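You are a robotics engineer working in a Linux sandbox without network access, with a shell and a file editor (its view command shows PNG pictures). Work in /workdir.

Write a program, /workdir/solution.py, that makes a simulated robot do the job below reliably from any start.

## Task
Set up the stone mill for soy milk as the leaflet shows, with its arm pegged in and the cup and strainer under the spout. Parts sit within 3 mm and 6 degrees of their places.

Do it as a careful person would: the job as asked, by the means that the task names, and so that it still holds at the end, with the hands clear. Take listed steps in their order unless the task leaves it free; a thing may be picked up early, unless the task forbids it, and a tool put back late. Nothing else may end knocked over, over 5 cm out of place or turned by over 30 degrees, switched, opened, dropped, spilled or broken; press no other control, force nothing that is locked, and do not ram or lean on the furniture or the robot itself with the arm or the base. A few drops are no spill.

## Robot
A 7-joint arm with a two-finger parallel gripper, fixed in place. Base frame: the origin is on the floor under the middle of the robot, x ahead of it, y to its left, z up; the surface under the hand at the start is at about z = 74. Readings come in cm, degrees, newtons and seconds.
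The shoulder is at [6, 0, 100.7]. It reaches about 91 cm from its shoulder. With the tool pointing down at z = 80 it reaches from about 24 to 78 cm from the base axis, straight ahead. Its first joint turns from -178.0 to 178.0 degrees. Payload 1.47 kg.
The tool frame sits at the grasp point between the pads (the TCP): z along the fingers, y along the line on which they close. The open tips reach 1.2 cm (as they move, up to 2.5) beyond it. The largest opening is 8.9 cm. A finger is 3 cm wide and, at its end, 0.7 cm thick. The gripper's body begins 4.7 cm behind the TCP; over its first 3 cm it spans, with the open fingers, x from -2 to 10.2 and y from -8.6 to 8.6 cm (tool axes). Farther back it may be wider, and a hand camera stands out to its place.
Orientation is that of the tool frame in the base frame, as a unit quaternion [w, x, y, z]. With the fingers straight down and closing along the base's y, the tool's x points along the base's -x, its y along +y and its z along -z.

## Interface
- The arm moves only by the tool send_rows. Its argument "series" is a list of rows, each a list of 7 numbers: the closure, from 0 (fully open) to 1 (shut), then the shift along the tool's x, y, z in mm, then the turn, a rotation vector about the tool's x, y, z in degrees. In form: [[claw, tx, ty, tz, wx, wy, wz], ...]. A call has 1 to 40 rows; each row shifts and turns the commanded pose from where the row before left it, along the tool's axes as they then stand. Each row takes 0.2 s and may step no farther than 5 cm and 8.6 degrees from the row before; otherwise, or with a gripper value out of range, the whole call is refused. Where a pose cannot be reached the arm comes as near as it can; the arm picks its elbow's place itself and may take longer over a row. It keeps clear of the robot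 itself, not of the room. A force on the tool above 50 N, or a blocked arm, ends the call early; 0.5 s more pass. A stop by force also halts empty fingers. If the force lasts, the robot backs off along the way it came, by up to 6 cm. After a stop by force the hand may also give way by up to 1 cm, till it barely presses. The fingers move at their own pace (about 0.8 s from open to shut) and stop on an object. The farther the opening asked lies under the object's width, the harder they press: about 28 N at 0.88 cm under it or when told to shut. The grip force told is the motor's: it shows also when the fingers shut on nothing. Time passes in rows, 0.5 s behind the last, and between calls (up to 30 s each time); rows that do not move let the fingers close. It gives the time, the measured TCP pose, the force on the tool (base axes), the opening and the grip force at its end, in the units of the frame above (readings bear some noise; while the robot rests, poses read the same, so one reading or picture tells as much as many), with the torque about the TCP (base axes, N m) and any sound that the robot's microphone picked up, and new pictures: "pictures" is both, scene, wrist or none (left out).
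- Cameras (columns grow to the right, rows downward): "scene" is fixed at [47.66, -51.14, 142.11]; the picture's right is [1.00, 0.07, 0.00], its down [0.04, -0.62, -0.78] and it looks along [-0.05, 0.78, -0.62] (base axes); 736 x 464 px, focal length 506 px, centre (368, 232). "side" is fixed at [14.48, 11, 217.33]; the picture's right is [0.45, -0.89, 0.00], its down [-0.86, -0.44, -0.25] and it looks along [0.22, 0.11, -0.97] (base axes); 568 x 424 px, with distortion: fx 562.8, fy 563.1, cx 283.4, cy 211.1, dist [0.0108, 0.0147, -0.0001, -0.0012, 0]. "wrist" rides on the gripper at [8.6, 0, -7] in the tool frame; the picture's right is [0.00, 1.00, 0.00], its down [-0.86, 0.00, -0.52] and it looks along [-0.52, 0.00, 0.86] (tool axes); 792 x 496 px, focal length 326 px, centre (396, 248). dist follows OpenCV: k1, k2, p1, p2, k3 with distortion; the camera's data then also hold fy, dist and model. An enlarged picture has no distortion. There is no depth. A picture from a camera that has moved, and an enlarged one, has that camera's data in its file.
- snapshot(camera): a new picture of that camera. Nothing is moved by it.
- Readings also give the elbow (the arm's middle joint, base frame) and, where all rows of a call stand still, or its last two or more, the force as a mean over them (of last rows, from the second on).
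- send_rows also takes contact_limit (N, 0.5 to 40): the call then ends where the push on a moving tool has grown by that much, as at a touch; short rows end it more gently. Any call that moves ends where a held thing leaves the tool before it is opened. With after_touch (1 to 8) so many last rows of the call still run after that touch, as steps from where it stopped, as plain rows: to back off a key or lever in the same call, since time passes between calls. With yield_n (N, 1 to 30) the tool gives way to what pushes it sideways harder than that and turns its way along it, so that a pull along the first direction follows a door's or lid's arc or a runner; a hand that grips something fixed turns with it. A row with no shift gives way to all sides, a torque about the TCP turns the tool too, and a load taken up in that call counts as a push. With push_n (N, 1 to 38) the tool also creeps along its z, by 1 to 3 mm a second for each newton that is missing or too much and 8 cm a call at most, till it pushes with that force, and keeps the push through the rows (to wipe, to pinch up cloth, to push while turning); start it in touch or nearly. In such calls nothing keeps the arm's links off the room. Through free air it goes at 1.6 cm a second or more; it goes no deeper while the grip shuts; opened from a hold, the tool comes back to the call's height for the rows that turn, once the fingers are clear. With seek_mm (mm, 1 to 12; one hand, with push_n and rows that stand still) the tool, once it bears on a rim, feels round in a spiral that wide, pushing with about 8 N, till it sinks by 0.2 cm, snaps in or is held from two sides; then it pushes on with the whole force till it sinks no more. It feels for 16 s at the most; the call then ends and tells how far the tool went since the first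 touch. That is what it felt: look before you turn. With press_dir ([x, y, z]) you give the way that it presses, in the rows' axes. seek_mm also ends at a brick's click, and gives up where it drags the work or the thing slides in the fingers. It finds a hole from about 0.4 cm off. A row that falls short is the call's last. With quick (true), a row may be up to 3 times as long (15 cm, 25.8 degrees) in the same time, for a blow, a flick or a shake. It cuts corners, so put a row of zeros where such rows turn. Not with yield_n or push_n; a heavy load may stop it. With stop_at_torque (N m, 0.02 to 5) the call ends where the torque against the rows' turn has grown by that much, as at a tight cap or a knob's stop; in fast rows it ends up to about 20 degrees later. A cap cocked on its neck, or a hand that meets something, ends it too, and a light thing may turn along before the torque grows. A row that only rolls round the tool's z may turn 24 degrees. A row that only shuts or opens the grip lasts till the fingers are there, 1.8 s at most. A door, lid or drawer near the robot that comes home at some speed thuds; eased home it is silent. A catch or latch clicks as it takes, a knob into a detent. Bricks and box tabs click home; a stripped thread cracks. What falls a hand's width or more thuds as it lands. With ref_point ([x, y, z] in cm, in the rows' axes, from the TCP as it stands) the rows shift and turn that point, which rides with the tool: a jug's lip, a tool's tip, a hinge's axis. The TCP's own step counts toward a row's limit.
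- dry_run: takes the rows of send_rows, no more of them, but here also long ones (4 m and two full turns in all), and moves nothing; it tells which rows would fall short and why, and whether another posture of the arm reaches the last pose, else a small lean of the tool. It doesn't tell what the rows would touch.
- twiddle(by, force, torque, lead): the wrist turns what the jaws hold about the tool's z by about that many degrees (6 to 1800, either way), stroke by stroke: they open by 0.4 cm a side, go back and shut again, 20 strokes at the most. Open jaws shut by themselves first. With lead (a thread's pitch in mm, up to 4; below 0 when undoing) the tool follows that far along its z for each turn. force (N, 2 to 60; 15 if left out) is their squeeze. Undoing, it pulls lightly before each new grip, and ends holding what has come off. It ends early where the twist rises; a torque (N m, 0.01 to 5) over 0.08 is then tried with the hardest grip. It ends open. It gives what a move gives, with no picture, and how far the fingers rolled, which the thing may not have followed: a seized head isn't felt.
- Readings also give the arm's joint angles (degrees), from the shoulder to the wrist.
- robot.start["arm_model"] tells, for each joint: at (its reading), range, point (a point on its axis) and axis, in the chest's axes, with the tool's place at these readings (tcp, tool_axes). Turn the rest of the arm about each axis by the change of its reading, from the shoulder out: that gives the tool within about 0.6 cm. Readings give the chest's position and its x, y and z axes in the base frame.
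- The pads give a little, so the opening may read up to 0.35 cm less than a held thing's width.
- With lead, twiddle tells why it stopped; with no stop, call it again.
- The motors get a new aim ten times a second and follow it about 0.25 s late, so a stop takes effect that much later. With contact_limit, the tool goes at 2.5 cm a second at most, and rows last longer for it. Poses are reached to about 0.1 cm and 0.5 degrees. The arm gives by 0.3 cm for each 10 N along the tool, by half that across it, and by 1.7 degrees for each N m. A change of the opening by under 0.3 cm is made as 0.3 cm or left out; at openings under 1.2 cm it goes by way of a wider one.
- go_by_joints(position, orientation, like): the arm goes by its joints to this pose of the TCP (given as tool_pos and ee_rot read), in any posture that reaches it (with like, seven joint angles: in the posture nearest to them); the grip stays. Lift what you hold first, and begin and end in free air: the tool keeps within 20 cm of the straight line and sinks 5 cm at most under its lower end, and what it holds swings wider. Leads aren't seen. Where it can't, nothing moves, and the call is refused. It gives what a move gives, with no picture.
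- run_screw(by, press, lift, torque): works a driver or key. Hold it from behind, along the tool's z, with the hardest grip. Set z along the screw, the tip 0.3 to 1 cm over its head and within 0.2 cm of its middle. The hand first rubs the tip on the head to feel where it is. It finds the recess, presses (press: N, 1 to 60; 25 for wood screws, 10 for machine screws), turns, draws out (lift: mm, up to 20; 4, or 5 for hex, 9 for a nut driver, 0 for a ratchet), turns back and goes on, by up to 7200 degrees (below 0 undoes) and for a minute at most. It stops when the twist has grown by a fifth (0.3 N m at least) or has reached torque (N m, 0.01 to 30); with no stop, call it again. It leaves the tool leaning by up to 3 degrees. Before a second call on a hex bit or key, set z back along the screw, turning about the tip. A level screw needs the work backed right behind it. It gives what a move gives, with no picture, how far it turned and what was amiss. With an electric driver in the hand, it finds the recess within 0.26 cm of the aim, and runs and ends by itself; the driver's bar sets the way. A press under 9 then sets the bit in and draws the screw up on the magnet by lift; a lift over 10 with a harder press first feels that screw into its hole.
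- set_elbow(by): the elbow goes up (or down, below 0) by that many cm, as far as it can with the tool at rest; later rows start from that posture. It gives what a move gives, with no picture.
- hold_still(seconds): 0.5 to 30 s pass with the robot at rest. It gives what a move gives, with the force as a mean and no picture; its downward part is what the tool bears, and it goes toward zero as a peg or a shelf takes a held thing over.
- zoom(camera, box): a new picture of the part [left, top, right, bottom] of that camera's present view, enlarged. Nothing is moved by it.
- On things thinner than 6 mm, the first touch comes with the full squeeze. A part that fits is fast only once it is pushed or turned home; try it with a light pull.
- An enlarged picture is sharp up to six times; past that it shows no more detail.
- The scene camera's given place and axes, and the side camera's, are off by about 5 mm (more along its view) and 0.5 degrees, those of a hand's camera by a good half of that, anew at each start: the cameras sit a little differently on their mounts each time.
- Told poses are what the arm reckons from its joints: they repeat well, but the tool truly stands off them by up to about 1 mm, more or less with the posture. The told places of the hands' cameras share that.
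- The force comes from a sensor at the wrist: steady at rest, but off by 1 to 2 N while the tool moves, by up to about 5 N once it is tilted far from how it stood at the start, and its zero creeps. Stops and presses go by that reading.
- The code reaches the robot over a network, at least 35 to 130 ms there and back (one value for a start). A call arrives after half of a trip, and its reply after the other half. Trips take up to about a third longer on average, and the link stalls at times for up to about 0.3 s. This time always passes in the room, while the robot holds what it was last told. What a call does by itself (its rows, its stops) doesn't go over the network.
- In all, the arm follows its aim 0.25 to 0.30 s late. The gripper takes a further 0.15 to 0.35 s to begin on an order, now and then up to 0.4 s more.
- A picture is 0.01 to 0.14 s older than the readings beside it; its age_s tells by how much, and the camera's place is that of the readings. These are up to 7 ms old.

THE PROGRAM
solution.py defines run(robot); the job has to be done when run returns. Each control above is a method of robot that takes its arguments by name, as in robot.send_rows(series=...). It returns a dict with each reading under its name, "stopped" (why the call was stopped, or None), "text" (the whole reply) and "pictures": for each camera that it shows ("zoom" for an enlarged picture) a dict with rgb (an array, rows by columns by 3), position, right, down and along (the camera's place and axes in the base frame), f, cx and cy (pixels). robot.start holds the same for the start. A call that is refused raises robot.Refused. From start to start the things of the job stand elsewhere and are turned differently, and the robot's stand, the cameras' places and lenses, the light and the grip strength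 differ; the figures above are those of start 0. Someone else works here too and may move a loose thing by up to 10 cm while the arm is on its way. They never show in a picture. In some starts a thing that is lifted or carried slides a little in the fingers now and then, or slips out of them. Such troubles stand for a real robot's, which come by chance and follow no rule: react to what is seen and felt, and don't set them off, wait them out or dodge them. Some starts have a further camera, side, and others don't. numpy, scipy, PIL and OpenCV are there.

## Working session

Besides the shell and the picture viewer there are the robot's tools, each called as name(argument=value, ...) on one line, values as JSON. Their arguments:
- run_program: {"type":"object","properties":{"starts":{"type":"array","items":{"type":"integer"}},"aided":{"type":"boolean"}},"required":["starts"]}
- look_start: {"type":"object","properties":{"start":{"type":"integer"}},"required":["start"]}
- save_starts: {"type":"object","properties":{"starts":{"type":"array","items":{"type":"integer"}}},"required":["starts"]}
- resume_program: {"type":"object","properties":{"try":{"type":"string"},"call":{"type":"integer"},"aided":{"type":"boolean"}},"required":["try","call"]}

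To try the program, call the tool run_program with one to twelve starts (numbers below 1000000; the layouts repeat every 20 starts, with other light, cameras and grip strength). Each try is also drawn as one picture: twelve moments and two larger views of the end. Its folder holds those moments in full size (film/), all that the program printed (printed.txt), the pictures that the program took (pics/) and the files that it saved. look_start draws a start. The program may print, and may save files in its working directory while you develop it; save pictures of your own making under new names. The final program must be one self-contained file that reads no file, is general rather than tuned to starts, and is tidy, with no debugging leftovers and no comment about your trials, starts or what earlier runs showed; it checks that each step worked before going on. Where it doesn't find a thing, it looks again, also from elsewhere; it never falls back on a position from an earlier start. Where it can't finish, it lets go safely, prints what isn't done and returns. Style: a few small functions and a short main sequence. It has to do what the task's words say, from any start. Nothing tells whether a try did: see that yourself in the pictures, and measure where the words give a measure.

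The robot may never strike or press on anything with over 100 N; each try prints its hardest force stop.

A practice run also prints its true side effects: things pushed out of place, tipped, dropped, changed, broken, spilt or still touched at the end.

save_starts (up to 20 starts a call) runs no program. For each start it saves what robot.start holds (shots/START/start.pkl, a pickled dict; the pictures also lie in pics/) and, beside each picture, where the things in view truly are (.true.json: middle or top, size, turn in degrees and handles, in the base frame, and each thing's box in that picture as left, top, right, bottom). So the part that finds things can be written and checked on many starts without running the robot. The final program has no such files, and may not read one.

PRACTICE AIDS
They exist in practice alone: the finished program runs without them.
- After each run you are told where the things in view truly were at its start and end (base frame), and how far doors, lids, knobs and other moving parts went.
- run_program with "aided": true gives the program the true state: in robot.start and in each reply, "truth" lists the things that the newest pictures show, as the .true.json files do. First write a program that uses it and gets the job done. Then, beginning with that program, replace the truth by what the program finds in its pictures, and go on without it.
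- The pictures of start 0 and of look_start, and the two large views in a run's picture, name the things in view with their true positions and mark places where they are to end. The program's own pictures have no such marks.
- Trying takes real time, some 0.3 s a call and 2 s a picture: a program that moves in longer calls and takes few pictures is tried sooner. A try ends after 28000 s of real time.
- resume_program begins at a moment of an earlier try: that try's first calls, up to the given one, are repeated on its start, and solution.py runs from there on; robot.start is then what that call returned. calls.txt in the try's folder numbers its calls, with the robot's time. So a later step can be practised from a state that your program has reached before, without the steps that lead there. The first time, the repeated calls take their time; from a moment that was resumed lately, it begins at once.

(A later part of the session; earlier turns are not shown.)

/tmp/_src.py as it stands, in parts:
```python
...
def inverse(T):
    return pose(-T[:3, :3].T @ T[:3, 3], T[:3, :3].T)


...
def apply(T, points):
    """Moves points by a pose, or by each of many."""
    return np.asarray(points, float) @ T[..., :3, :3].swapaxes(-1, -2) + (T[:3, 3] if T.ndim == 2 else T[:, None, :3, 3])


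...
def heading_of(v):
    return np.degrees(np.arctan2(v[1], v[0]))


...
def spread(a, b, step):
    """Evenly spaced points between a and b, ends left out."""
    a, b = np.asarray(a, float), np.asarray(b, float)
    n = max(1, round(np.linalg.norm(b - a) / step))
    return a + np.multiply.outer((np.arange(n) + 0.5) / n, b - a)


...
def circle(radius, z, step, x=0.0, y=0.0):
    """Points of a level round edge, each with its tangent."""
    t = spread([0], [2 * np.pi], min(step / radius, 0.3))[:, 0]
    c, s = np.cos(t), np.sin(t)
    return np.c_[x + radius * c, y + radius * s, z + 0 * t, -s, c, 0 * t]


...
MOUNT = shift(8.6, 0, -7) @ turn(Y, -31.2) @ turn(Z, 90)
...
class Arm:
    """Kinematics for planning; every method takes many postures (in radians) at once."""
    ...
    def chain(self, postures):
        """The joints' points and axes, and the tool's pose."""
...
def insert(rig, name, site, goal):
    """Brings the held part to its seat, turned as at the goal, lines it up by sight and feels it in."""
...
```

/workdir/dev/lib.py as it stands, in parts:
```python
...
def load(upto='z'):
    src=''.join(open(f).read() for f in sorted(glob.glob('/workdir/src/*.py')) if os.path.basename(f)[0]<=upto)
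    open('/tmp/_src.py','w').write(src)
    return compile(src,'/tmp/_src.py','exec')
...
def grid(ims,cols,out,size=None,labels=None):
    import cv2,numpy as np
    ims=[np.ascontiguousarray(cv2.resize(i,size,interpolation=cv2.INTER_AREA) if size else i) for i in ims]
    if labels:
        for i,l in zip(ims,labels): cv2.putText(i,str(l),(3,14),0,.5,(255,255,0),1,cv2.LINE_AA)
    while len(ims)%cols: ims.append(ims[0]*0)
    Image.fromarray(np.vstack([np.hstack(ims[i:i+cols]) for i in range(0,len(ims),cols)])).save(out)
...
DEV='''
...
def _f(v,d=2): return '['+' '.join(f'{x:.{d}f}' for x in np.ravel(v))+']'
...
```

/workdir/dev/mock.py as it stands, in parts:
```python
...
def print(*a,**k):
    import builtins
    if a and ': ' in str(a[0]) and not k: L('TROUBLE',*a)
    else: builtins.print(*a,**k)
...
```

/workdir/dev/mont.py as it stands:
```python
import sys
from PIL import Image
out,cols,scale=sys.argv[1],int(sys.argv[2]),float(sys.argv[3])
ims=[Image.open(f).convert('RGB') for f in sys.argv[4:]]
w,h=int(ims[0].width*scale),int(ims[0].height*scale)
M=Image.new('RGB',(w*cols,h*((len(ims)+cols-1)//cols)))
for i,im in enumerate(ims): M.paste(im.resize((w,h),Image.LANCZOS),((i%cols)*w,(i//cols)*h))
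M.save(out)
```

```bash
cd /workdir; cat src/a_geometry.py src/b_models.py
```

```text
"""Sets up the stone mill as its leaflet shows. Lengths are in cm, poses are 4 x 4 matrices."""
from collections import Counter, namedtuple
from contextlib import suppress
from functools import lru_cache
from itertools import product

import cv2
import numpy as np
from scipy.ndimage import gaussian_filter1d
from scipy.spatial.transform import Rotation

X, Y, Z = np.eye(3)
GRAZE = 0.07


# ---------------------------------------------------------------- geometry

def unit(v):
    v = np.asarray(v, float)
    return v / (np.linalg.norm(v, axis=-1, keepdims=True) + 1e-12)


def pose(position=(0, 0, 0), rotation=np.eye(3)):
    T = np.eye(4)
    T[:3, :3], T[:3, 3] = rotation, position
    return T


def shift(x=0.0, y=0.0, z=0.0):
    return pose((x, y, z))


def turn(axis, degrees):
    return pose(rotation=Rotation.from_rotvec(unit(axis) * np.radians(degrees)).as_matrix())


def inverse(T):
    return pose(-T[:3, :3].T @ T[:3, 3], T[:3, :3].T)


def rigid(T):
    """The pose cleared of rounding errors, which would grow from one product to the next."""
    left, _, right = np.linalg.svd(T[:3, :3])
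    return pose(T[:3, 3], left @ right)


def apply(T, points):
    """Moves points by a pose, or by each of many."""
    return np.asarray(points, float) @ T[..., :3, :3].swapaxes(-1, -2) + (T[:3, 3] if T.ndim == 2 else T[:, None, :3, 3])


def small_move(step):
    return pose(step[:3], Rotation.from_rotvec(step[3:]).as_matrix())


def as_step(T):
    return np.r_[T[:3, 3], Rotation.from_matrix(T[:3, :3]).as_rotvec()]


def angle(a, b):
    return np.degrees(np.arccos(np.clip(unit(a) @ unit(b), -1, 1)))


def heading_of(v):
    return np.degrees(np.arctan2(v[1], v[0]))


def align(a, b):
    """The least turn that takes direction a to direction b."""
    axis = np.cross(a, b)
    if np.linalg.norm(axis) < 1e-9:
        axis = np.cross(a, (0.3, 0.5, 0.8))
    return turn(axis, angle(a, b))


def spread(a, b, step):
    """Evenly spaced points between a and b, ends left out."""
    a, b = np.asarray(a, float), np.asarray(b, float)
    n = max(1, round(np.linalg.norm(b - a) / step))
    return a + np.multiply.outer((np.arange(n) + 0.5) / n, b - a)


def line(a, b, step):
    """Points of a straight edge, each with its tangent."""
    points = spread(a, b, step)
    return np.c_[points, np.tile(unit(np.subtract(b, a)), (len(points), 1))]


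def circle(radius, z, step, x=0.0, y=0.0):
    """Points of a level round edge, each with its tangent."""
    t = spread([0], [2 * np.pi], min(step / radius, 0.3))[:, 0]
    c, s = np.cos(t), np.sin(t)
    return np.c_[x + radius * c, y + radius * s, z + 0 * t, -s, c, 0 * t]


def moved(T, samples):
    """Moves points that each carry a direction."""
    return np.c_[apply(T, samples[:, :3]), samples[:, 3:] @ T[:3, :3].T]


def polygon_distance(corners, points, sides=slice(None)):
    """Signed distance of 2D points from a polygon, measured to the given sides."""
    along = np.roll(corners, -1, 0) - corners
    dx, dy = points[:, :1] - corners[:, 0], points[:, 1:2] - corners[:, 1]
    t = np.clip((dx * along[:, 0] + dy * along[:, 1]) / (along ** 2).sum(1), 0, 1)
    gap = np.sqrt(((dx - t * along[:, 0]) ** 2 + (dy - t * along[:, 1]) ** 2)[:, sides].min(1))
    crossings = ((dy >= 0) != (dy >= along[:, 1])) & ((dx * along[:, 1] < dy * along[:, 0]) == (along[:, 1] > 0))
    return np.where(crossings.sum(1) % 2, -gap, gap)


class Lathe:
    """A solid of revolution about z, from its anticlockwise (radius, height) outline.

    With gap, a slot of that half width is cut out of it along +x."""

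    def __init__(self, outline, colour=None, frame=np.eye(4), gap=-np.inf):
        self.corners, self.colour, self.frame, self.gap = np.array(outline, float), colour, frame, gap
        ends = np.roll(self.corners, -1, 0)
        self.real = self.corners[:, 0] + ends[:, 0] > 0
        self.starts, self.ends = self.corners[self.real], ends[self.real]

    def in_gap(self, x, y):
        return np.minimum(self.gap - abs(y), x)

    def uncut(self, samples):
        samples = np.vstack([np.zeros((0, 6)), *samples])
        return samples[self.in_gap(*samples.T[:2]) < 0]

    def distance(self, p):
        whole = polygon_distance(self.corners, np.c_[np.hypot(p[:, 0], p[:, 1]), p[:, 2]], self.real)
        return np.maximum(whole, self.in_gap(*p.T[:2]))

    def crossed(self, p, rays):
        """Which rays, leaving the points p, pass through a face."""
        (r0, z0), (dr, dz) = self.starts.T, (self.ends - self.starts).T
        climb = np.where(abs(rays[:, 2:]) < 1e-4, 1e-4, rays[:, 2:])
        t0, dt = (z0 - p[:, 2:]) / climb, dz / climb
        x0, y0, dx, dy = p[:, :1] + rays[:, :1] * t0, p[:, 1:2] + rays[:, 1:2] * t0, rays[:, :1] * dt, rays[:, 1:2] * dt
        a, b, c = dx * dx + dy * dy - dr * dr, x0 * dx + y0 * dy - r0 * dr, x0 * x0 + y0 * y0 - r0 * r0
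        with np.errstate(invalid="ignore", divide="ignore"):
            s = (np.multiply.outer((1, -1), np.sqrt(b * b - a * c)) - b) / a
            hit = (abs(s - 0.5) <= 0.5) & (t0 + s * dt > GRAZE) & (self.in_gap(x0 + s * dx, y0 + s * dy) < 0)
        return hit.any((0, 2))

    def surface(self, step):
        rings = []
        for a, b in zip(self.starts, self.ends):
            dr, dz = unit(b - a)
            for r, z in spread(a, b, step):
                ring = circle(r, z, step)
                rings.append(np.c_[ring[:, :3], dz * ring[:, 4], -dz * ring[:, 3], 0 * ring[:, 5] - dr])
        return self.uncut(rings)

    def creases(self, step):
        c = self.corners
        bends = (unit(c - np.roll(c, 1, 0)) * unit(np.roll(c, -1, 0) - c)).sum(1)
        return self.uncut(circle(r, z, step) for (r, z), bend in zip(c, bends) if r > 0 and bend < 0.9)

    def flanks(self, step, eye):
        """The lines along which the round faces turn away from the eye."""
        found = []
        for (r0, z0), (r1, z1) in zip(self.starts, self.ends):
            if z1 - z0 > 0.25:
                cosine = (r0 + (eye[2] - z0) * (r1 - r0) / (z1 - z0)) / (np.hypot(*eye[:2]) + 1e-9)
                for side in (1, -1) if abs(cosine) < 1 else ():
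                    t = np.arctan2(eye[1], eye[0]) + side * np.arccos(cosine)
                    out = np.array([np.cos(t), np.sin(t), 0])
                    found.append(line(r0 * out + z0 * Z, r1 * out + z1 * Z, step))
        return self.uncut(found)


class Prism:
    """An anticlockwise (x, y) outline drawn out between two heights."""

    def __init__(self, outline, low, high, colour=None, frame=np.eye(4)):
        self.corners, self.colour, self.frame = np.array(outline, float), colour, frame
        self.low, self.high = low, high
        self.starts, self.ends = self.corners, np.roll(self.corners, -1, 0)

    def distance(self, p):
        flat, tall = polygon_distance(self.corners, p), np.maximum(self.low - p[:, 2], p[:, 2] - self.high)
        return np.minimum(np.maximum(flat, tall), 0) + np.hypot(np.maximum(flat, 0), np.maximum(tall, 0))

    def crossed(self, p, rays):
        """Which rays, leaving the points p, pass through a face."""
        (x0, y0), (dx, dy) = self.starts.T, (self.ends - self.starts).T
        x, y, slant = x0 - p[:, :1], y0 - p[:, 1:2], rays[:, :1] * dy - rays[:, 1:2] * dx + 1e-12
        t, s = (x * dy - y * dx) / slant, (x * rays[:, 1:2] - y * rays[:, :1]) / slant
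        z = p[:, 2:] + t * rays[:, 2:]
        hit = ((t > GRAZE) & (abs(s - 0.5) <= 0.5) & (self.low < z) & (z < self.high)).any(1)
        for z in self.low, self.high:
            t = (z - p[:, 2]) / (rays[:, 2] + 1e-12)
            hit |= (t > GRAZE) & (polygon_distance(self.corners, p + t[:, None] * rays) < 0)
        return hit

    def surface(self, step):
        found = []
        for a, b in zip(self.starts, self.ends):
            dx, dy = unit(b - a)
            found += [(*p, z, dy, -dx, 0) for p in spread(a, b, step) for z, in spread([self.low], [self.high], step)]
        low, high = self.corners.min(0), self.corners.max(0)
        grid = np.array([(x, y) for x, in spread(low[:1], high[:1], step) for y, in spread(low[1:], high[1:], step)])
        for p in grid[polygon_distance(self.corners, grid) < 0]:
            found += [(*p, self.low, 0, 0, -1), (*p, self.high, 0, 0, 1)]
        return np.array(found)

    def creases(self, step):
        level = [line((*a, z), (*b, z), step) for a, b in zip(self.starts, self.ends) for z in (self.low, self.high)]
        return np.vstack(level + [line((*a, self.low), (*a, self.high), step) for a in self.corners])

    def flanks(self, step, eye):
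        return np.zeros((0, 6))


def block(x0, x1, y0, y1, z0, z1, colour=None):
    y0, y1 = sorted((y0, y1))
    return Prism([(x0, y0), (x1, y0), (x1, y1), (x0, y1)], z0, z1, colour)


class Shape:
    """Solids joined rigidly, with marks (holes, stripes) that show as edges on them."""

    def __init__(self, solids, marks=(), step=0.25):
        self.solids, self.step = [(solid, inverse(solid.frame)) for solid in solids], step
        self.creases = np.vstack([moved(solid.frame, solid.creases(step)) for solid in solids] + list(marks))
        skins = [moved(solid.frame, solid.surface(step)) for solid in solids]
        self.skin = np.vstack(skins)
        self.colours = list(dict.fromkeys(solid.colour for solid in solids))
        self.paint = np.repeat([self.colours.index(solid.colour) for solid in solids], [len(skin) for skin in skins])
        self.centre = (self.creases[:, :3].min(0) + self.creases[:, :3].max(0)) / 2
        self.radius = np.linalg.norm(self.creases[:, :3] - self.centre, axis=1).max()

    def distance(self, points):
        return np.min([solid.distance(apply(back, points)) for solid, back in self.solids], 0)

    def edges(self, eye):
        flanks = [moved(solid.frame, solid.flanks(self.step, apply(back, eye))) for solid, back in self.solids]
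        return np.vstack([self.creases] + flanks)

    def hides(self, points, eye):
        """Which points have this shape between them and the eye."""
        rays, hidden = unit(eye - points), np.zeros(len(points), bool)
        near = np.linalg.norm(np.cross(self.centre - points, rays), axis=1) < self.radius
        for solid, back in self.solids if near.any() else ():
            hidden[near] |= solid.crossed(apply(back, points[near]), rays[near] @ back[:3, :3].T)
        return hidden


class Body:
    """A shape at a pose."""

    def __init__(self, shape, T):
        self.shape, self.pose = shape, rigid(T)
        self.back, self.centre = inverse(self.pose), apply(self.pose, shape.centre)

    def distance(self, points, limit=3.0):
        """How far the points are from the body, exact up to the limit."""
        gaps = np.full(len(points), limit)
        near = np.linalg.norm(points - self.centre, axis=1) < self.shape.radius + limit
        if near.any():
            gaps[near] = np.minimum(self.shape.distance(apply(self.back, points[near])), limit)
        return gaps

    def hides(self, points, eye):
        return self.shape.hides(apply(self.back, points), apply(self.back, eye))

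    def edges(self, eye):
        return moved(self.pose, self.shape.edges(apply(self.back, eye)))

    def skin(self):
        return moved(self.pose, self.shape.skin)

    def turned(self, rotation):
        """The body turned about its middle, in the base's axes."""
        return Body(self.shape, pose(self.centre) @ rotation @ pose(-self.centre) @ self.pose)


# ---------------------------------------------------------------- the things of the job

TABLE, TABLE_SIZE, TALLEST, OPENING = 74.0, (124, 80), 101.0, 8.87
ON_EDGE = turn(X, 90)
MOUNT = shift(8.6, 0, -7) @ turn(Y, -31.2) @ turn(Z, 90)

# Log of red and of blue over green, against the table top: the two means, their spreads and their correlation.
COLOURS = {
    "table": (0, 0, 0.014, 0.021, -0.17),
    "mat": (-0.228, -0.006, 0.022, 0.022, 0.5),
    "rosewood": (0.169, -0.015, 0.043, 0.05, -0.76),
    "granite": (-0.019, 0.07, 0.012, 0.018, -0.17),
    "slate": (-0.07, 0.15, 0.016, 0.022, 0.16),
    "red": (0.361, -0.149, 0.076, 0.053, -0.53),
    "beech": (0.157, -0.191, 0.045, 0.06, -0.7),
    "china": (-0.055, 0.089, 0.033, 0.033, 0.66),
    "bamboo": (0.103, -0.26, 0.036, 0.092, -0.6),
    "mesh": (0.012, 0.071, 0.065, 0.043, -0.8),
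    "orange": (0.456, -0.312, 0.108, 0.137, -0.85),
    "brass": (0.157, -0.771, 0.074, 0.152, -0.6),
}


def basin_shape():
    bowl = [(0, 7.7), (8.1, 7.7), (8.5, 8.1), (8.5, 9), (4.7, 9), (4.7, 11.7), (4.6, 11.8), (0.73, 11.8),
            (0.65, 11.72), (0.65, 10.3), (0, 10.3)]
    rim = [(7.4, 9), (8.5, 9), (8.5, 10.3), (8.3, 10.5), (7.6, 10.5), (7.4, 10.3)]
    ring = [(2.6, 1.6), (3.3, 1.6), (3.3, 2.3), (2.8, 2.3)]
    posts = [block(a, b, side * 1.4, side * 2.14, 9, 10.43, "granite")
             for a, b in ((7.21, 8.54), (9.56, 10.39)) for side in (1, -1)]
    return Shape([Lathe(bowl, "granite"), Lathe(rim, "granite", gap=1.4), Lathe(ring, "rosewood", shift(13.8)),
                  block(7.21, 10.39, -2.14, 2.14, 7.7, 9, "granite"), *posts,
                  block(-8.72, 17.42, -6.97, 6.97, 0, 1.6, "rosewood")], step=0.4)


def stone_shape():
    outline = [(0, 0), (4.5, 0), (4.7, 0.2), (4.7, 3.4), (4.5, 3.6), (2.6, 3.6), (2.6, 5), (2.43, 5.19),
               (2.05, 5.19), (1.9, 5), (1.9, 3.6), (0, 3.6)]
    mouth = [line((4.6, y, 1.39), (4.6, y, 2.78), 0.1) for y in (-0.955, 0.955)]
    for z in 1.39, 2.78:
        rim = circle(4.7, z, 0.1)
        mouth.append(rim[rim[:, 0] > 4.6])
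    holes = [circle(0.36, 3.6, 0.08, 3.75), circle(0.445, 3.6, 0.1, -1.4)]
    return Shape([Lathe(outline, "slate")], mouth + holes)


def arm_shape():
    half = [(0, 0.7), (0.3, 0.9), (6, 0.9), (7, 1.3), (9, 1.3), (9.6, 0.7)]
    holes = [circle(r, z, 0.1, x) for x, r in ((1.9, 0.39), (8.2, 0.55)) for z in (-0.655, 0.655)]
    return Shape([Prism([(x, -y) for x, y in half] + half[::-1], -0.655, 0.655, "beech")], holes, 0.15)


def spout_shape():
    wall = [(-2.75, 0), (3.43, 0), (3.43, 1.04), (2.24, 2.45), (-2.75, 2.45)]
    walls = [Prism(wall, low, low + 0.38, "bamboo", ON_EDGE) for low in (-1.29, 0.91)]
    lugs = [block(-0.39, 0.39, side * 1.29, side * 2.04, 0, 1.7, "bamboo") for side in (1, -1)]
    return Shape(walls + lugs + [block(-2.75, 3.43, -0.91, 0.91, 0, 0.35, "bamboo")], step=0.15)


def rack_shape():
    """The mat that carries three ring holders and two ribs."""
    rings = [Lathe([(hole, 1), (outer, 1), (outer, top), (hole, top)], "mat", shift(x, y))
             for x, y, outer, hole, top in ((-8.57, -5.46, 1.25, 0.65, 2), (5.94, -6.17, 1.2, 0.55, 2.05),
                                            (-8.86, 5.05, 1, 0.35, 2.4))]
    ribs = [block(-4.52, -2.52, y - 0.3, y + 0.3, 1, 1.8, "mat") for y in (-0.5, 4.5)]
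    return Shape([block(-11.5, 11.5, -9.5, 9.5, 0, 1, "mat"), *rings, *ribs], step=0.4)


def leaflet_shape():
    plate = [(0, 0), (0.4, 0), (15.6, 26.3), (15.25, 26.5)]
    return Shape([Prism(plate, -21, 21, "granite", turn(Z, 90) @ ON_EDGE)], step=1)


def tip_reach(width):
    """How far the finger tips stand beyond the TCP."""
    return np.sqrt(5.5 ** 2 - (width / 2 - 0.9) ** 2) - 2.99


@lru_cache(None)
def hand_shape(width):
    half, tip = width / 2, tip_reach(width)
    link = [(1.3, -7.6), (1.3, -10), (5.2, -10), (half + 4.3, tip - 8.4), (half + 4.3, tip - 6.2),
            (half + 1.3, tip - 3.6), (half + 0.2, tip - 4), (half + 0.2, tip - 5)]
    body = [(-3.9, -18), (3.9, -18), (3.9, -11), (2.3, -4.7), (-2.3, -4.7), (-3.9, -11)]
    solids = [Prism(body, -5.2, 5.2, frame=ON_EDGE), block(-5.7, -3.3, -1.7, 1.7, -12.2, -8.2)]
    for side in 1, -1:
        solids += [block(-1.6, 1.6, side * half, side * (half + 0.7), tip - 4, tip),
                   block(-0.75, 0.75, side * (half + 0.7), side * (half + 1.2), tip - 4, tip - 0.8),
                   Prism(link, -1.4, 1.4, frame=turn(Z, 90 * side) @ ON_EDGE)]
    return Shape(solids, step=0.8)


@lru_cache(None)
def hand_points(width):
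    """Points on the ends of the fingers, and on the rest of the hand with its camera."""
    shape = hand_shape(width)
    fine = np.vstack([moved(solid.frame, solid.creases(0.35)) for solid, _ in shape.solids])[:, :3]
    camera = np.vstack([block(8.1, 10.5, -1.2, 1.2, -9.6, -7).creases(1.2), line((3.6, 0, -12), (9, 0, -8.4), 1)])
    coarse = np.vstack([shape.creases, shape.skin[::3], camera])[:, :3]
    ends = tip_reach(width) - 3.5
    return np.vstack([fine[fine[:, 2] > ends], coarse[coarse[:, 2] > ends]]), coarse[coarse[:, 2] <= ends]


def turned_shape(outline, colour, step, marks=()):
    return Shape([Lathe(outline, colour)], marks, step)


SHAPES = {
    "rack": rack_shape(),
    "mat": Shape([block(-11.5, 11.5, -9.5, 9.5, 0, 1, "mat")], step=0.4),
    "leaflet": leaflet_shape(),
    "basin": basin_shape(),
    "stone": stone_shape(),
    "arm": arm_shape(),
    "spout": spout_shape(),
    "pivot": turned_shape([(0, 0), (0.45, 0), (0.6, 0.15), (0.6, 2.65), (0.45, 2.8), (0, 2.8)], "brass", 0.1),
    "peg": turned_shape([(0, 0), (0.16, 0), (0.3, 0.3), (0.3, 2), (0.62, 2), (0.62, 4.3), (0.45, 4.5), (0, 4.5)],
                        "bamboo", 0.1),
    "handle": turned_shape([(0, 0), (0.33, 0), (0.49, 0.18), (0.49, 1.3), (0.92, 1.3), (1.1, 4.2), (1.1, 6.6),
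                            (0.9, 7.1), (0.5, 7.295), (0, 7.3)], "red", 0.12),
    "hopper": turned_shape([(1.4, 0), (1.6, 0), (1.83, 0.18), (1.83, 1.9), (2.9, 3.67), (2.9, 4.93), (2.54, 4.93),
                            (2.54, 3.9), (2.43, 3.53), (1.5, 2.05), (1.4, 1.7)], "beech", 0.2),
    "cup": turned_shape([(0, 0), (2.35, 0), (2.49, 0.15), (2.9, 5.1), (2.82, 5.2), (2.67, 5.2), (2.2, 0.4), (0, 0.4)],
                        "china", 0.2, [circle(2.83, 4.19, 0.2), circle(2.86, 4.58, 0.2)]),
    "strainer": Shape([Lathe([(2.1, 1.72), (2.47, 1.75), (2.9, 2.2), (2.9, 3.4), (2.55, 3.4)], "orange"),
                       Lathe([(0, 0), (1.95, 0), (2.34, 1.75), (2.1, 1.72), (1.85, 0.18), (0, 0.18)], "mesh")],
                      step=0.2),
}

PEG_HOLE = Shape([Lathe([(0, 3.59), (0.36, 3.59), (0.36, 3.6), (0, 3.6)], frame=shift(3.75))], step=0.08)

# In the leaflet's order: what each part sits on, its pose there, how deep it goes in, how far it may be let fall.
Seat = namedtuple("Seat", "on pose depth fall")
SEATS = {
    "pivot": Seat("basin", shift(z=10.25), 1.55, 0.7),
    "stone": Seat("basin", shift(z=11.8) @ turn(Z, -90), 1.3, 0),
    "arm": Seat("stone", shift(1.85, 0, 2.085), 2.85, 0),
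    "peg": Seat("stone", shift(3.75, 0, 1.6), 2, 0.5),
    "handle": Seat("arm", shift(8.2, 0, -0.645), 1.3, 0),
    "hopper": Seat("stone", shift(z=3.55), 1.55, 0),
    "cup": Seat("basin", shift(13.8, 0, 1.6), 0.7, 0),
    "strainer": Seat("cup", shift(z=2.98), 2.2, 0),
    "spout": Seat("basin", shift(9.05, 0, 9.1), 1.33, 0.3),
}
HOMES = {"rack": ("pivot", "stone", "arm", "peg", "handle"), "mat": ("hopper", "cup", "strainer", "spout")}
COVERS = {"pivot": "stone", "stone": "arm", "cup": "strainer"}
PINS = "pivot", "peg", "handle"
ROUND = *PINS, "hopper", "cup", "strainer"
SPINS = np.array([turn(Z, degrees) for degrees in range(0, 360, 15)])
SYMMETRIES = dict.fromkeys(SEATS, SPINS) | {
    "pivot": np.vstack([SPINS, SPINS @ shift(z=2.8) @ turn(X, 180)]),
    "arm": np.array([np.eye(4), turn(X, 180)]), "stone": SPINS[:1], "spout": SPINS[:1]}
```

```bash
cd /workdir; cat dev/lib.py dev/f.sh dev/trace.py; ls runs/020_start202 | head -30; . dev/f.sh; grep -n "c10[3-9]\|c11[0-2]" runs/020_start202/log.txt | cut -c1-260 | head -30
```

```text
import os,sys,glob,pickle,json,time
os.environ['OMP_NUM_THREADS']='1'; os.environ['OPENBLAS_NUM_THREADS']='1'
from PIL import Image
def load(upto='z'):
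    src=''.join(open(f).read() for f in sorted(glob.glob('/workdir/src/*.py')) if os.path.basename(f)[0]<=upto)
    open('/tmp/_src.py','w').write(src)
    return compile(src,'/tmp/_src.py','exec')
def start_of(i): return pickle.load(open(f'/workdir/shots/{i}/start.pkl','rb'))
SHORT={'stone mill basin':'basin','brass pivot':'pivot','top millstone':'stone','mill arm':'arm','locking peg':'peg','mill handle':'handle','bean hopper':'hopper','soy milk cup':'cup','pulp strainer':'strainer','bamboo spout':'spout'}
def truth_of(i):
    T={}
    for f in glob.glob(f'/workdir/shots/{i}/pics/*.true.json'):
        for t in json.load(open(f))['things']:
            n=SHORT.get(t['name'],t['name'])
            if 'green' in n: n='left' if t['centre'][2]>74.8 else 'right'
            if 'leaflet' in n: n='leaflet'
            T[n]=t
    return T
def grid(ims,cols,out,size=None,labels=None):
    import cv2,numpy as np
    ims=[np.ascontiguousarray(cv2.resize(i,size,interpolation=cv2.INTER_AREA) if size else i) for i in ims]
    if labels:
        for i,l in zip(ims,labels): cv2.putText(i,str(l),(3,14),0,.5,(255,255,0),1,cv2.LINE_AA)
    while len(ims)%cols: ims.append(ims[0]*0)
    Image.fromarray(np.vstack([np.hstack(ims[i:i+cols]) for i in range(0,len(ims),cols)])).save(out)
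def survey_of(i): return pickle.load(open(glob.glob(f'/workdir/runs/00[78]_start{i}/survey.pkl')[0],'rb'))
DEV='''
def overlay(view,rgb,bodies,others=(),col=(255,0,255)):
    im=(255*(rgb/255.)**.7).astype(np.uint8).copy()
    for b in bodies:
        for p in view.project(view.visible_edges(b,[o for o in others if o is not b])[:,:3]): cv2.circle(im,(int(p[0]*16),int(p[1]*16)),12,col,-1,cv2.LINE_AA,4)
    return im
def crop(view,im,body,size=160,m=1.25):
    c=view.project(body.centre); r=max(body.shape.radius*m,2)*view.scale(body.centre); k=size/(2*r)
    return cv2.warpAffine(im,np.array([[k,0,size/2-k*c[0]],[0,k,size/2-k*c[1]]]),(size,size),flags=cv2.INTER_AREA if k<1 else cv2.INTER_LINEAR)
def shot(view,rgb,body,others=(),size=160,m=1.25):
    c=view.project(body.centre); r=max(body.shape.radius*m,2)*view.scale(body.centre); k=size/(2*r)
    im=crop(view,(255*(rgb/255.)**.7).astype(np.uint8),body,size,m)
    for p in (view.project(view.visible_edges(body,[o for o in others if o is not body])[:,:3])-c)*k+size/2: cv2.circle(im,(int(p[0]*16),int(p[1]*16)),6,(255,0,255),-1,cv2.LINE_AA,4)
    return im
def from_truth(name,t):
    sh=SHAPES[name]; c=shift(*t['centre']); Y0=turn(Z,t['yaw']); out=[]
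    if name=='basin': return [c@Y0@shift(-4.35,0,-5.9)]
    k=t['tilt']
    if k==0: return [c@Y0@shift(*-sh.centre)]
    for d in range(0,360,15):
        R=turn((np.cos(np.radians(d)),np.sin(np.radians(d)),0),k)
        out.append(c@turn(Z,t['yaw']-np.degrees(np.arctan2(R[1,0],R[0,0])) if k<60 or k>120 else 0)@R@shift(*-sh.centre))
    return out
'''
DEV+='''
def load_v(path):
    d=pickle.load(open(path,'rb')); V=[]
    for pic,w in d['views']:
        pic=dict(pic,rgb=cv2.imdecode(pic['rgb'],1)); v=View(pic,d['mounting'],w,d['white']); v.rgb=pic['rgb']; V.append(v)
    return Body(SHAPES[d['name']],d['pose']),V,[Body(SHAPES[n],T) for n,T in d['others']]
def _f(v,d=2): return '['+' '.join(f'{x:.{d}f}' for x in np.ravel(v))+']'
'''
f () 
{ 
    sed 's/^ *[0-9]* //; s/the force on the tool changed by as much as was asked; t/LIMIT/' runs/$1/log.txt | awk -v a=$2 -v b=$3 '{n=substr($1,2)+0; if(n>=a&&n<=b)print}' | cut -c1-${4:-165}
}
# ---- dev tracing (not part of the final program)
import time as _t, pickle as _p, traceback as _tb
_cap=[850]; _log=open('log.txt','w'); _t0=_t.time(); _R=[None]; _n=[0]; _depth=[0]; _last=[None]
def L(*a):
    print(f'{_t.time()-_t0:5.0f} c{_n[0]}'+' '*_depth[0],*a,file=_log,flush=True)
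def _f(v,d=2): return '['+' '.join(f'{x:.{d}f}' for x in np.ravel(v))+']'
def _st(T): s=as_step(T); return _f(s[:3]*10,1)+'mm'+_f(np.degrees(s[3:]),1)
_SH={'stone mill basin':'basin','brass pivot':'pivot','top millstone':'stone','mill arm':'arm','locking peg':'peg','mill handle':'handle','bean hopper':'hopper','soy milk cup':'cup','pulp strainer':'strainer','bamboo spout':'spout'}
_truth={}
class _Robot:
    def __init__(s,r): s.r=r; s.start=r.start; s.Refused=r.Refused; _truth.update({_SH.get(t['name'],t['name']):t for t in r.start.get('truth') or ()})
    def __getattr__(s,k):
        def call(**kw):
            _n[0]+=1
            if _n[0]>_cap[0]: raise RuntimeError('dev cap on calls')
            try: out=getattr(s.r,k)(**kw)
            except s.r.Refused as e: _n[0]-=1; L('REFUSED',k,str(e)[:200]); raise
            for t in out.get('truth') or ():
                n=_SH.get(t['name'],t['name']); o=_truth.get(n); _truth[n]=t
                if o and n in SHAPES and n!=_R[0].held_name and (np.linalg.norm(np.subtract(o['centre'],t['centre']))>.35 or abs(o['tilt']-t['tilt'])>4): L('TRUTH MOVED',n,o['centre'],o['tilt'],'->',t['centre'],t['tilt'])
            if out.get('stopped') or 'seek_mm' in kw or any(w in out.get('text','') for w in('sound','heard','click','thud')): L('!',k,*[a for a in kw if a not in('series','like','position','orientation','press_dir')],'|',*[l[:75]+' |' for l in out['text'].split('\n') if not any(l.startswith(x) for x in('clock','tool_pos','ee_rot','joint','elbow','chest','wrist_t','grip_'))])
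            return out
        return call
_View=View.__init__
def _vi(s,picture,*a,**k):
    _View(s,picture,*a,**k); s.rgb=picture['rgb']; s.pic=picture; s.call=_n[0]
View.__init__=_vi
def _save(tag,views,body,others):
    for k,v in enumerate(views):
        im=(255*(v.rgb/255.)**.7).astype(np.uint8).copy()
        for p in v.project(v.visible_edges(body,others)[:,:3]): cv2.circle(im,(int(p[0]*16),int(p[1]*16)),20,(255,0,255),-1,cv2.LINE_AA,4)
        cv2.imwrite(f'o{v.call:03d}_{tag}.jpg',im[...,::-1])
def _name(b): return [k for k,v in SHAPES.items() if v is b.shape][0]
def _wrap(name,after=None,show=lambda a:[x for x in a if isinstance(x,str)]):
    f=globals()[name]
    def g(*a,**k):
        L(name,*show(a)); _depth[0]+=1
        try: r=f(*a,**k)
        finally: _depth[0]-=1
        if after: after(r,*a)
        return r
    globals()[name]=g
_bo=borne_out
def borne_out(body,views,others):
    r=_bo(body,views,others); n=_name(body); t=_truth.get(n)
    L('seen',n,r,f'col {presence(body,views,others):.2f} edge {edge_support(body,views,others,power=0):.2f}',_f(body.centre),f'tilt {angle(body.pose[:3,2],Z):.1f} yaw {heading_of(body.pose[:3,0]):.1f}',(f"| truth{_f(t['centre'],1)} {t['tilt']} {t['yaw']}" if t else ''))
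    _save(n,views,body,others)
    _p.dump(dict(name=n,pose=body.pose,views=[(dict(v.pic,rgb=cv2.imencode('.png',v.rgb)[1]),v.hand[0].shape.width) for v in views],mounting=_R[0].mounting,white=_R[0].white,others=[(_name(b),b.pose) for b in others]),open(f'v{_n[0]:03d}_{n}.pkl','wb'))
    return r
_hs=hand_shape
def hand_shape(w): s=_hs(w); s.width=w; return s
_find=find
def find(name,*a):
    r=_find(name,*a); L('find',name,f'{r[0]:.2f}',_f(r[1].centre,1) if r[1] else None); return r
_pl=plan
def plan(rig,name,*sites):
    r=_pl(rig,name,*sites); L('plan',name,len(sites),f'{r[0]:.2f}',*((f'g {r[1].cost:.2f} w {r[1].width} gap {r[1].gap} tilt {angle((r[2][0]@r[1].tool)[:3,2],-Z):.0f} beta {angle(r[1].tool[:3,2],-Z):.0f} at',_f(r[1].tool[:3,3])) if r[1] else ())); return r
Trouble.__init__=lambda s,m:L('TROUBLE',m)
_gl=Rig.glide
def _glide(s,target,pace=1.5,**o):
    r=_gl(s,target,pace,**o)
    if pace<.55 or not r: L('glide',r,'miss',_f((s.tool()-target)[:3,3]*10,1),_f(np.degrees(as_step(s.tool()@inverse(target))[3:]),1),'F',_f(s.reading['wrist_force'],1))
    return r
Rig.glide=_glide
_gr=Rig.grip
def _grip(s,w): _gr(s,w); L('grip',round(w,2),'->',s.reading['grip_width'],s.reading['grip_force'],'F',_f(s.reading['wrist_force'],1))
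Rig.grip=_grip
_mh=measure_held
def measure_held(rig):
    a=rig.held; _mh(rig); d=rig.held.pose@a.back; L('held moved',_f((rig.held.centre-a.centre)*10,1),_f(np.degrees(as_step(d)[3:]),1),'w',rig.reading['grip_width'])
_ms=refit_bearer
def refit_bearer(rig,name,v):
    a=seat_of(rig,name); r=_ms(rig,name,v); L('seat moved',_st(inverse(a)@seat_of(rig,name))); return r
_sw=Rig.swing
def _swing(s,q):
    a=s.posture()
    try: r=_sw(s,q)
    except s.robot.Refused: L('  from',_f(np.degrees(a),0),'to',_f(np.degrees(q),0)); raise
    if abs(s.posture()-q).max()>.2: L('swing off: from',_f(np.degrees(a),0),'asked',_f(np.degrees(q),0),'got',_f(np.degrees(s.posture()),0),'HELD' if s.held else '')
    return r
Rig.swing=_swing
_is=is_seated
def is_seated(rig,name):
    r=_is(rig,name); g=misfit(rig,name)
    if g[0]<3: L('seated',name,r,_f(g),f'swivel {swivel_of(rig):.2f}' if name in('arm','handle') else '',_f(apply(inverse(seat_of(rig,name)),rig.things[name].centre)-SHAPES[name].centre))
    return r
_mo=mount
_seen=set()
def mount(rig,name):
    if name in _seen: return _mo(rig,name)
    _seen.add(name); _p.dump(dict(call=_n[0],mounted=rig.mounted,claw=rig.claw,bias=rig.bias,mounting=rig.mounting,white=rig.white,table=rig.table,things={k:b.pose for k,b in rig.things.items()},lens={k:v for k,v in rig.robot.start['pictures']['wrist'].items()},start={k:rig.robot.start[k] for k in('arm_model','chest position','chest axes')}),open(f'state_{name}.pkl','wb'))
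    L('=====',name); return _mo(rig,name)
for _k in('take_hold','adjust','square_up','insert','park','set_down','make_room','drag','slide_in','probe_in','search','survey_parts','survey_mill','recover'): _wrap(_k)
_wrap('survey_room',lambda r,rig:L('mounting',_st(rig.mounting),'basin',_f(rig.things['basin'].pose[:3,3])))
_Ri=Rig.__init__
def _ri(s,r): _Ri(s,r); _R[0]=s
Rig.__init__=_ri
_run=run
def run(robot):
    try: _run(_Robot(robot))
    except Exception: L(_tb.format_exc()); print(_tb.format_exc()[-600:])
    import resource; L('end',_R[0].reading['clock'],'cpu',round(_t.process_time()),'MB',resource.getrusage(0).ru_maxrss//1000)

def _resume(robot,path,names,dropped=0):
    st=_p.load(open(path,'rb')); robot=_Robot(robot); robot.start=dict(robot.start,**st['start'],pictures={'wrist':st['lens']}); _n[0]=st['call']
    rig=Rig(robot); rig.reading=robot.hold_still(seconds=.5)
    for k in('claw','bias','mounting','white','table','mounted'): setattr(rig,k,st[k])
    rig.things={k:Body(SHAPES[k],T) for k,T in st['things'].items()}
    if dropped:
        n=names[0]; _n[0]=dropped; rig.claw=1.; rig.held_name=rig.dropped=n; del rig.things[n]
        rig.held=Body(SHAPES[n],inverse(rig.tool())@pose(rig.tool()[:3,3]-SHAPES[n].centre-2*Z)); rig.unload()
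    try:
        global missing
        _m=missing; missing=lambda rig:[n for n in _m(rig) if n in names or list(SEATS).index(n)<list(SEATS).index(names[0])]
        assemble(rig)
        if names[-1]=='spout': survey_mill(rig); L(rig.mounted)
        stand_clear(rig)
    except Exception: L(_tb.format_exc()); print(_tb.format_exc()[-600:])
calls.txt
film
film.png
log.txt
o045_pivot.jpg
o049_pivot.jpg
o063_pivot.jpg
o067_pivot.jpg
o070_pivot.jpg
o074_pivot.jpg
o079_pivot.jpg
o091_pivot.jpg
o098_pivot.jpg
o103_pivot.jpg
o113_basin.jpg
o119_basin.jpg
o123_basin.jpg
o133_pivot.jpg
o138_pivot.jpg
o148_basin.jpg
o154_basin.jpg
o158_basin.jpg
o171_pivot.jpg
o176_pivot.jpg
o187_basin.jpg
o190_basin.jpg
o194_basin.jpg
o206_pivot.jpg
o209_pivot.jpg
o219_basin.jpg
52:  612 c103 seen pivot True col 0.82 edge 0.73 [1.62 62.13 74.63] tilt 91.0 yaw 177.8 | truth[1.6 62.0 74.6] 90 -176.0
53:  616 c103 plan pivot 2 5.25 g 2.00 w 1.2 gap 0.8 tilt 1 beta 90 at [2.05 0.00 3.32]
54:  616 c103 take_hold pivot
55:  622 c104  grip 2.8 -> 2.75 0.0 F [-0.3 0.0 0.1]
56:  628 c107  ! go_by_joints | wrist_force: [0.6, -1.1, 0.7] | stops so far: 1, the hardest at 60 N | stopped: the force on the tool passed its limit at 60 N (the readings are f |
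57:  628 c107  swing off: from [96 27 1 58 -8 90 -83] asked [96 33 -2 48 -3 97 -41] got [98 25 -2 62 -6 86 -48] 
58:  628 c107  TROUBLE the arm was stopped on its way
59:  628 c107 recover pivot
60:  628 c107  survey_mill
61:  631 c108   glide True miss [1.1 -2.1 -10.8] [-2.0 -0.6 -0.5] F [3.3 -13.0 -11.0]
62:  632 c109   ! send_rows | wrist_force: [3.7, -9.8, -1.9] | out of reach, approached as far as the arm can: row 3 (row 3: the arm is st | stops so far: 2, the hardest at 60 N | stopped in row 4: the force on the tool passed its limit at 58 N (the readi |
63:  632 c109   glide False miss [1.5 3.6 -213.7] [1.0 -0.4 2.5] F [3.7 -9.8 -1.9]
```

```bash
cd /workdir; sed -n 95,112p runs/020_start202/calls.txt | cut -c1-420; cat > /tmp/a.py <<'E'
import sys; sys.path.insert(0,'/workdir/dev')
from lib import *
exec(load('z')); exec(DEV)
st=pickle.load(open('runs/020_start202/state_pivot.pkl','rb'))
T=st['table']; print('table',_f(T[:3,3]),heading_of(T[:3,0]))
print('room2',_f(pickle.load(open('dev/room2.pkl','rb'))[0][:3,3]),heading_of(pickle.load(open('dev/room2.pkl','rb'))[0][:3,0]))
for k,v in st['things'].items(): print(k,_f(apply(inverse(T),v[:3,3])))
arm=Arm(st['start'])
print('shoulder',_f(apply(inverse(T),arm.shoulder)))
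for q in [96,27,1,58,-8,90,-83],[96,33,-2,48,-3,97,-41],[98,25,-2,62,-6,86,-48]:
    q=np.radians([q]); p,a,t=arm.chain(q)
    print(_f(apply(inverse(T),t[0,:3,3])),'cam',_f(apply(inverse(T),(t[0]@MOUNT)[:3,3])),'elbow',_f(apply(inverse(T),p[0,3])),'wrist',_f(apply(inverse(T),p[0,5])))
print(_f(apply(inverse(T),[1.6,62,74.6])))
E
python3 /tmp/a.py
```

```text
95 244.4 s send_rows
96 245.8 s go_by_joints
97 246.9 s hold_still
98 247.0 s zoom
99 249.0 s go_by_joints
100 250.6 s go_by_joints
101 252.2 s go_by_joints
102 253.2 s hold_still
103 253.3 s zoom
104 260.0 s send_rows
105 262.0 s go_by_joints
106 263.6 s go_by_joints
107 265.4 s go_by_joints
108 267.4 s send_rows
109 268.7 s send_rows
110 271.0 s go_by_joints
111 272.5 s go_by_joints
112 273.6 s hold_still
table [57.34 48.27 74.00] -45.67881367034085
room2 [57.04 48.36 74.00] -44.83801926274242
rack [-25.50 -20.98 -0.00]
mat [34.45 -21.35 -0.00]
leaflet [-7.95 9.01 0.00]
basin [4.00 -24.45 -0.00]
cup [38.92 -12.90 1.17]
hopper [22.92 -19.68 0.99]
strainer [36.26 -29.64 0.95]
spout [26.24 -28.47 0.99]
stone [-20.09 -18.18 0.89]
arm [-29.56 -24.96 1.59]
handle [-26.93 -5.15 0.59]
peg [-37.17 -16.94 0.11]
pivot [-32.65 -10.34 0.70]
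shoulder [-1.33 -70.45 26.70]
[-47.73 -30.50 37.43] cam [-53.86 -37.62 43.32] elbow [-15.48 -59.37 50.42] wrist [-41.99 -38.98 61.14]
[-47.66 -30.10 37.11] cam [-56.39 -30.72 43.92] elbow [-17.18 -57.68 48.42] wrist [-42.32 -36.91 61.44]
[-48.23 -30.62 37.19] cam [-56.54 -33.29 44.03] elbow [-15.02 -60.15 51.04] wrist [-41.69 -39.39 60.58]
[-48.76 -30.28 0.60]
```

```bash
cd /workdir; ls runs/020_start202/pics | head -20; ls runs/020_start202/film; ls shots/2/pics
```

```text
000_scene.json
000_scene.png
000_side.json
000_side.png
000_wrist.json
000_wrist.png
004_zoom.json
004_zoom.png
008_zoom.json
008_zoom.png
011_zoom.json
011_zoom.png
013_zoom.json
013_zoom.png
021_zoom.json
021_zoom.png
023_zoom.json
023_zoom.png
028_zoom.json
028_zoom.png
00_0s.png
01_56s.png
02_132s.png
03_206s.png
04_260s.png
05_417s.png
06_529s.png
07_777s.png
08_958s.png
09_1320s.png
10_1545s.png
11_1717s.png
000_scene.json
000_scene.png
000_scene.true.json
000_side.json
000_side.png
000_side.true.json
000_wrist.json
000_wrist.png
000_wrist.true.json
```

```bash
cd /workdir; python3 dev/mont.py /tmp/m.png 2 1 runs/020_start202/pics/000_scene.png runs/020_start202/pics/000_side.png runs/020_start202/film/04_260s.png runs/020_start202/pics/000_wrist.png; cat runs/020_start202/pics/000_scene.json | head -c 900
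```

```text
{"position": [37.59, -25.53, 166.01], "right": [0.9927, -0.1205, 0.0], "down": [-0.0976, -0.8043, -0.5861], "along": [0.0706, 0.5819, -0.8102], "f": 537.1, "cx": 368.0, "cy": 232.0, "age_s": 0.112}
```

View /tmp/m.png

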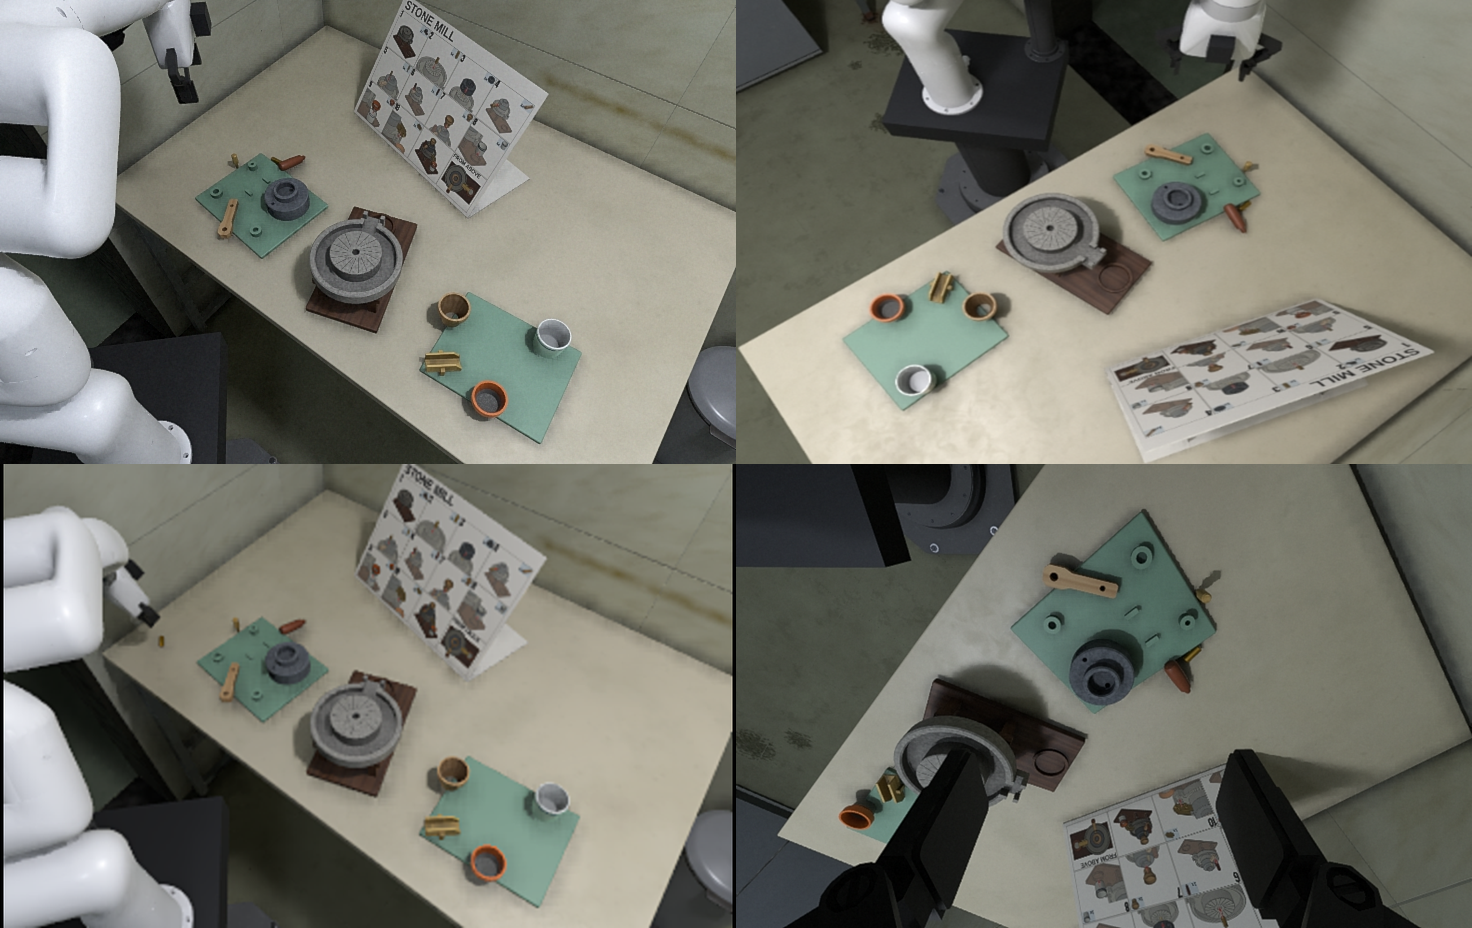

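```bash
cd /workdir; cat > /tmp/a.py <<'E'
import sys; sys.path.insert(0,'/workdir/dev')
from lib import *
exec(load('z')); exec(DEV)
st=pickle.load(open('runs/020_start202/state_pivot.pkl','rb'))
T=st['table']
def proj(j,P):
    d=P-np.array(j['position']); z=d@j['along']
    return np.c_[j['cx']+j['f']*(d@j['right'])/z, j['cy']+j['f']*(d@j['down'])/z][z>1]
ims=[]
fs=sorted(glob.glob('runs/020_start202/pics/*.json'))
print(len(fs))
for f in fs[:3]+fs[3:9]:
    j=json.load(open(f)); im=np.array(Image.open(f[:-4]+'png').convert('RGB'))
    im=(255*(im/255.)**.7).astype(np.uint8).copy()
    C=[(-62,-40,0),(62,-40,0),(62,40,0),(-62,40,0)]
    P=np.vstack([spread(C[k],C[(k+1)%4],2) for k in range(4)]+[spread((-62,y,0),(-62,y,60),2) for y in(-40,-30)])
    for p in proj(j,apply(T,P)): 
        if abs(p).max()<5000: cv2.circle(im,(int(p[0]),int(p[1])),2,(255,0,255),-1)
    ims.append(im)
grid(ims,3,'/tmp/m.png',(660,420))
E
python3 /tmp/a.py; grep -n "passed its limit" runs/020_start202/log.txt | cut -c1-200
```

```text
158
56:  628 c107  ! go_by_joints | wrist_force: [0.6, -1.1, 0.7] | stops so far: 1, the hardest at 60 N | stopped: the force on the tool passed its limit at 60 N (the readings are f |
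62:  632 c109   ! send_rows | wrist_force: [3.7, -9.8, -1.9] | out of reach, approached as far as the arm can: row 3 (row 3: the arm is st | stops so far: 2, the hardest at 60 N | stopped in row 4: th
75:  775 c142  ! go_by_joints | wrist_force: [3.3, -7.3, 2.3] | stops so far: 3, the hardest at 60 N | stopped: the force on the tool passed its limit at 60 N (the readings are f |
81:  780 c144   ! send_rows | wrist_force: [2.8, -9.0, -0.1] | out of reach, approached as far as the arm can: row 4 (row 4: the arm is st | stops so far: 4, the hardest at 60 N | stopped in row 5: th
114: 1040 c213  ! go_by_joints | wrist_force: [1.2, -1.4, -0.4] | stops so far: 5, the hardest at 60 N | stopped: the force on the tool passed its limit at 60 N (the readings are f |
120: 1044 c215   ! send_rows | wrist_force: [3.3, -7.8, 2.8] | out of reach, approached as far as the arm can: row 4 (row 4: the arm is st | stops so far: 6, the hardest at 74 N | stopped in row 5: th
```

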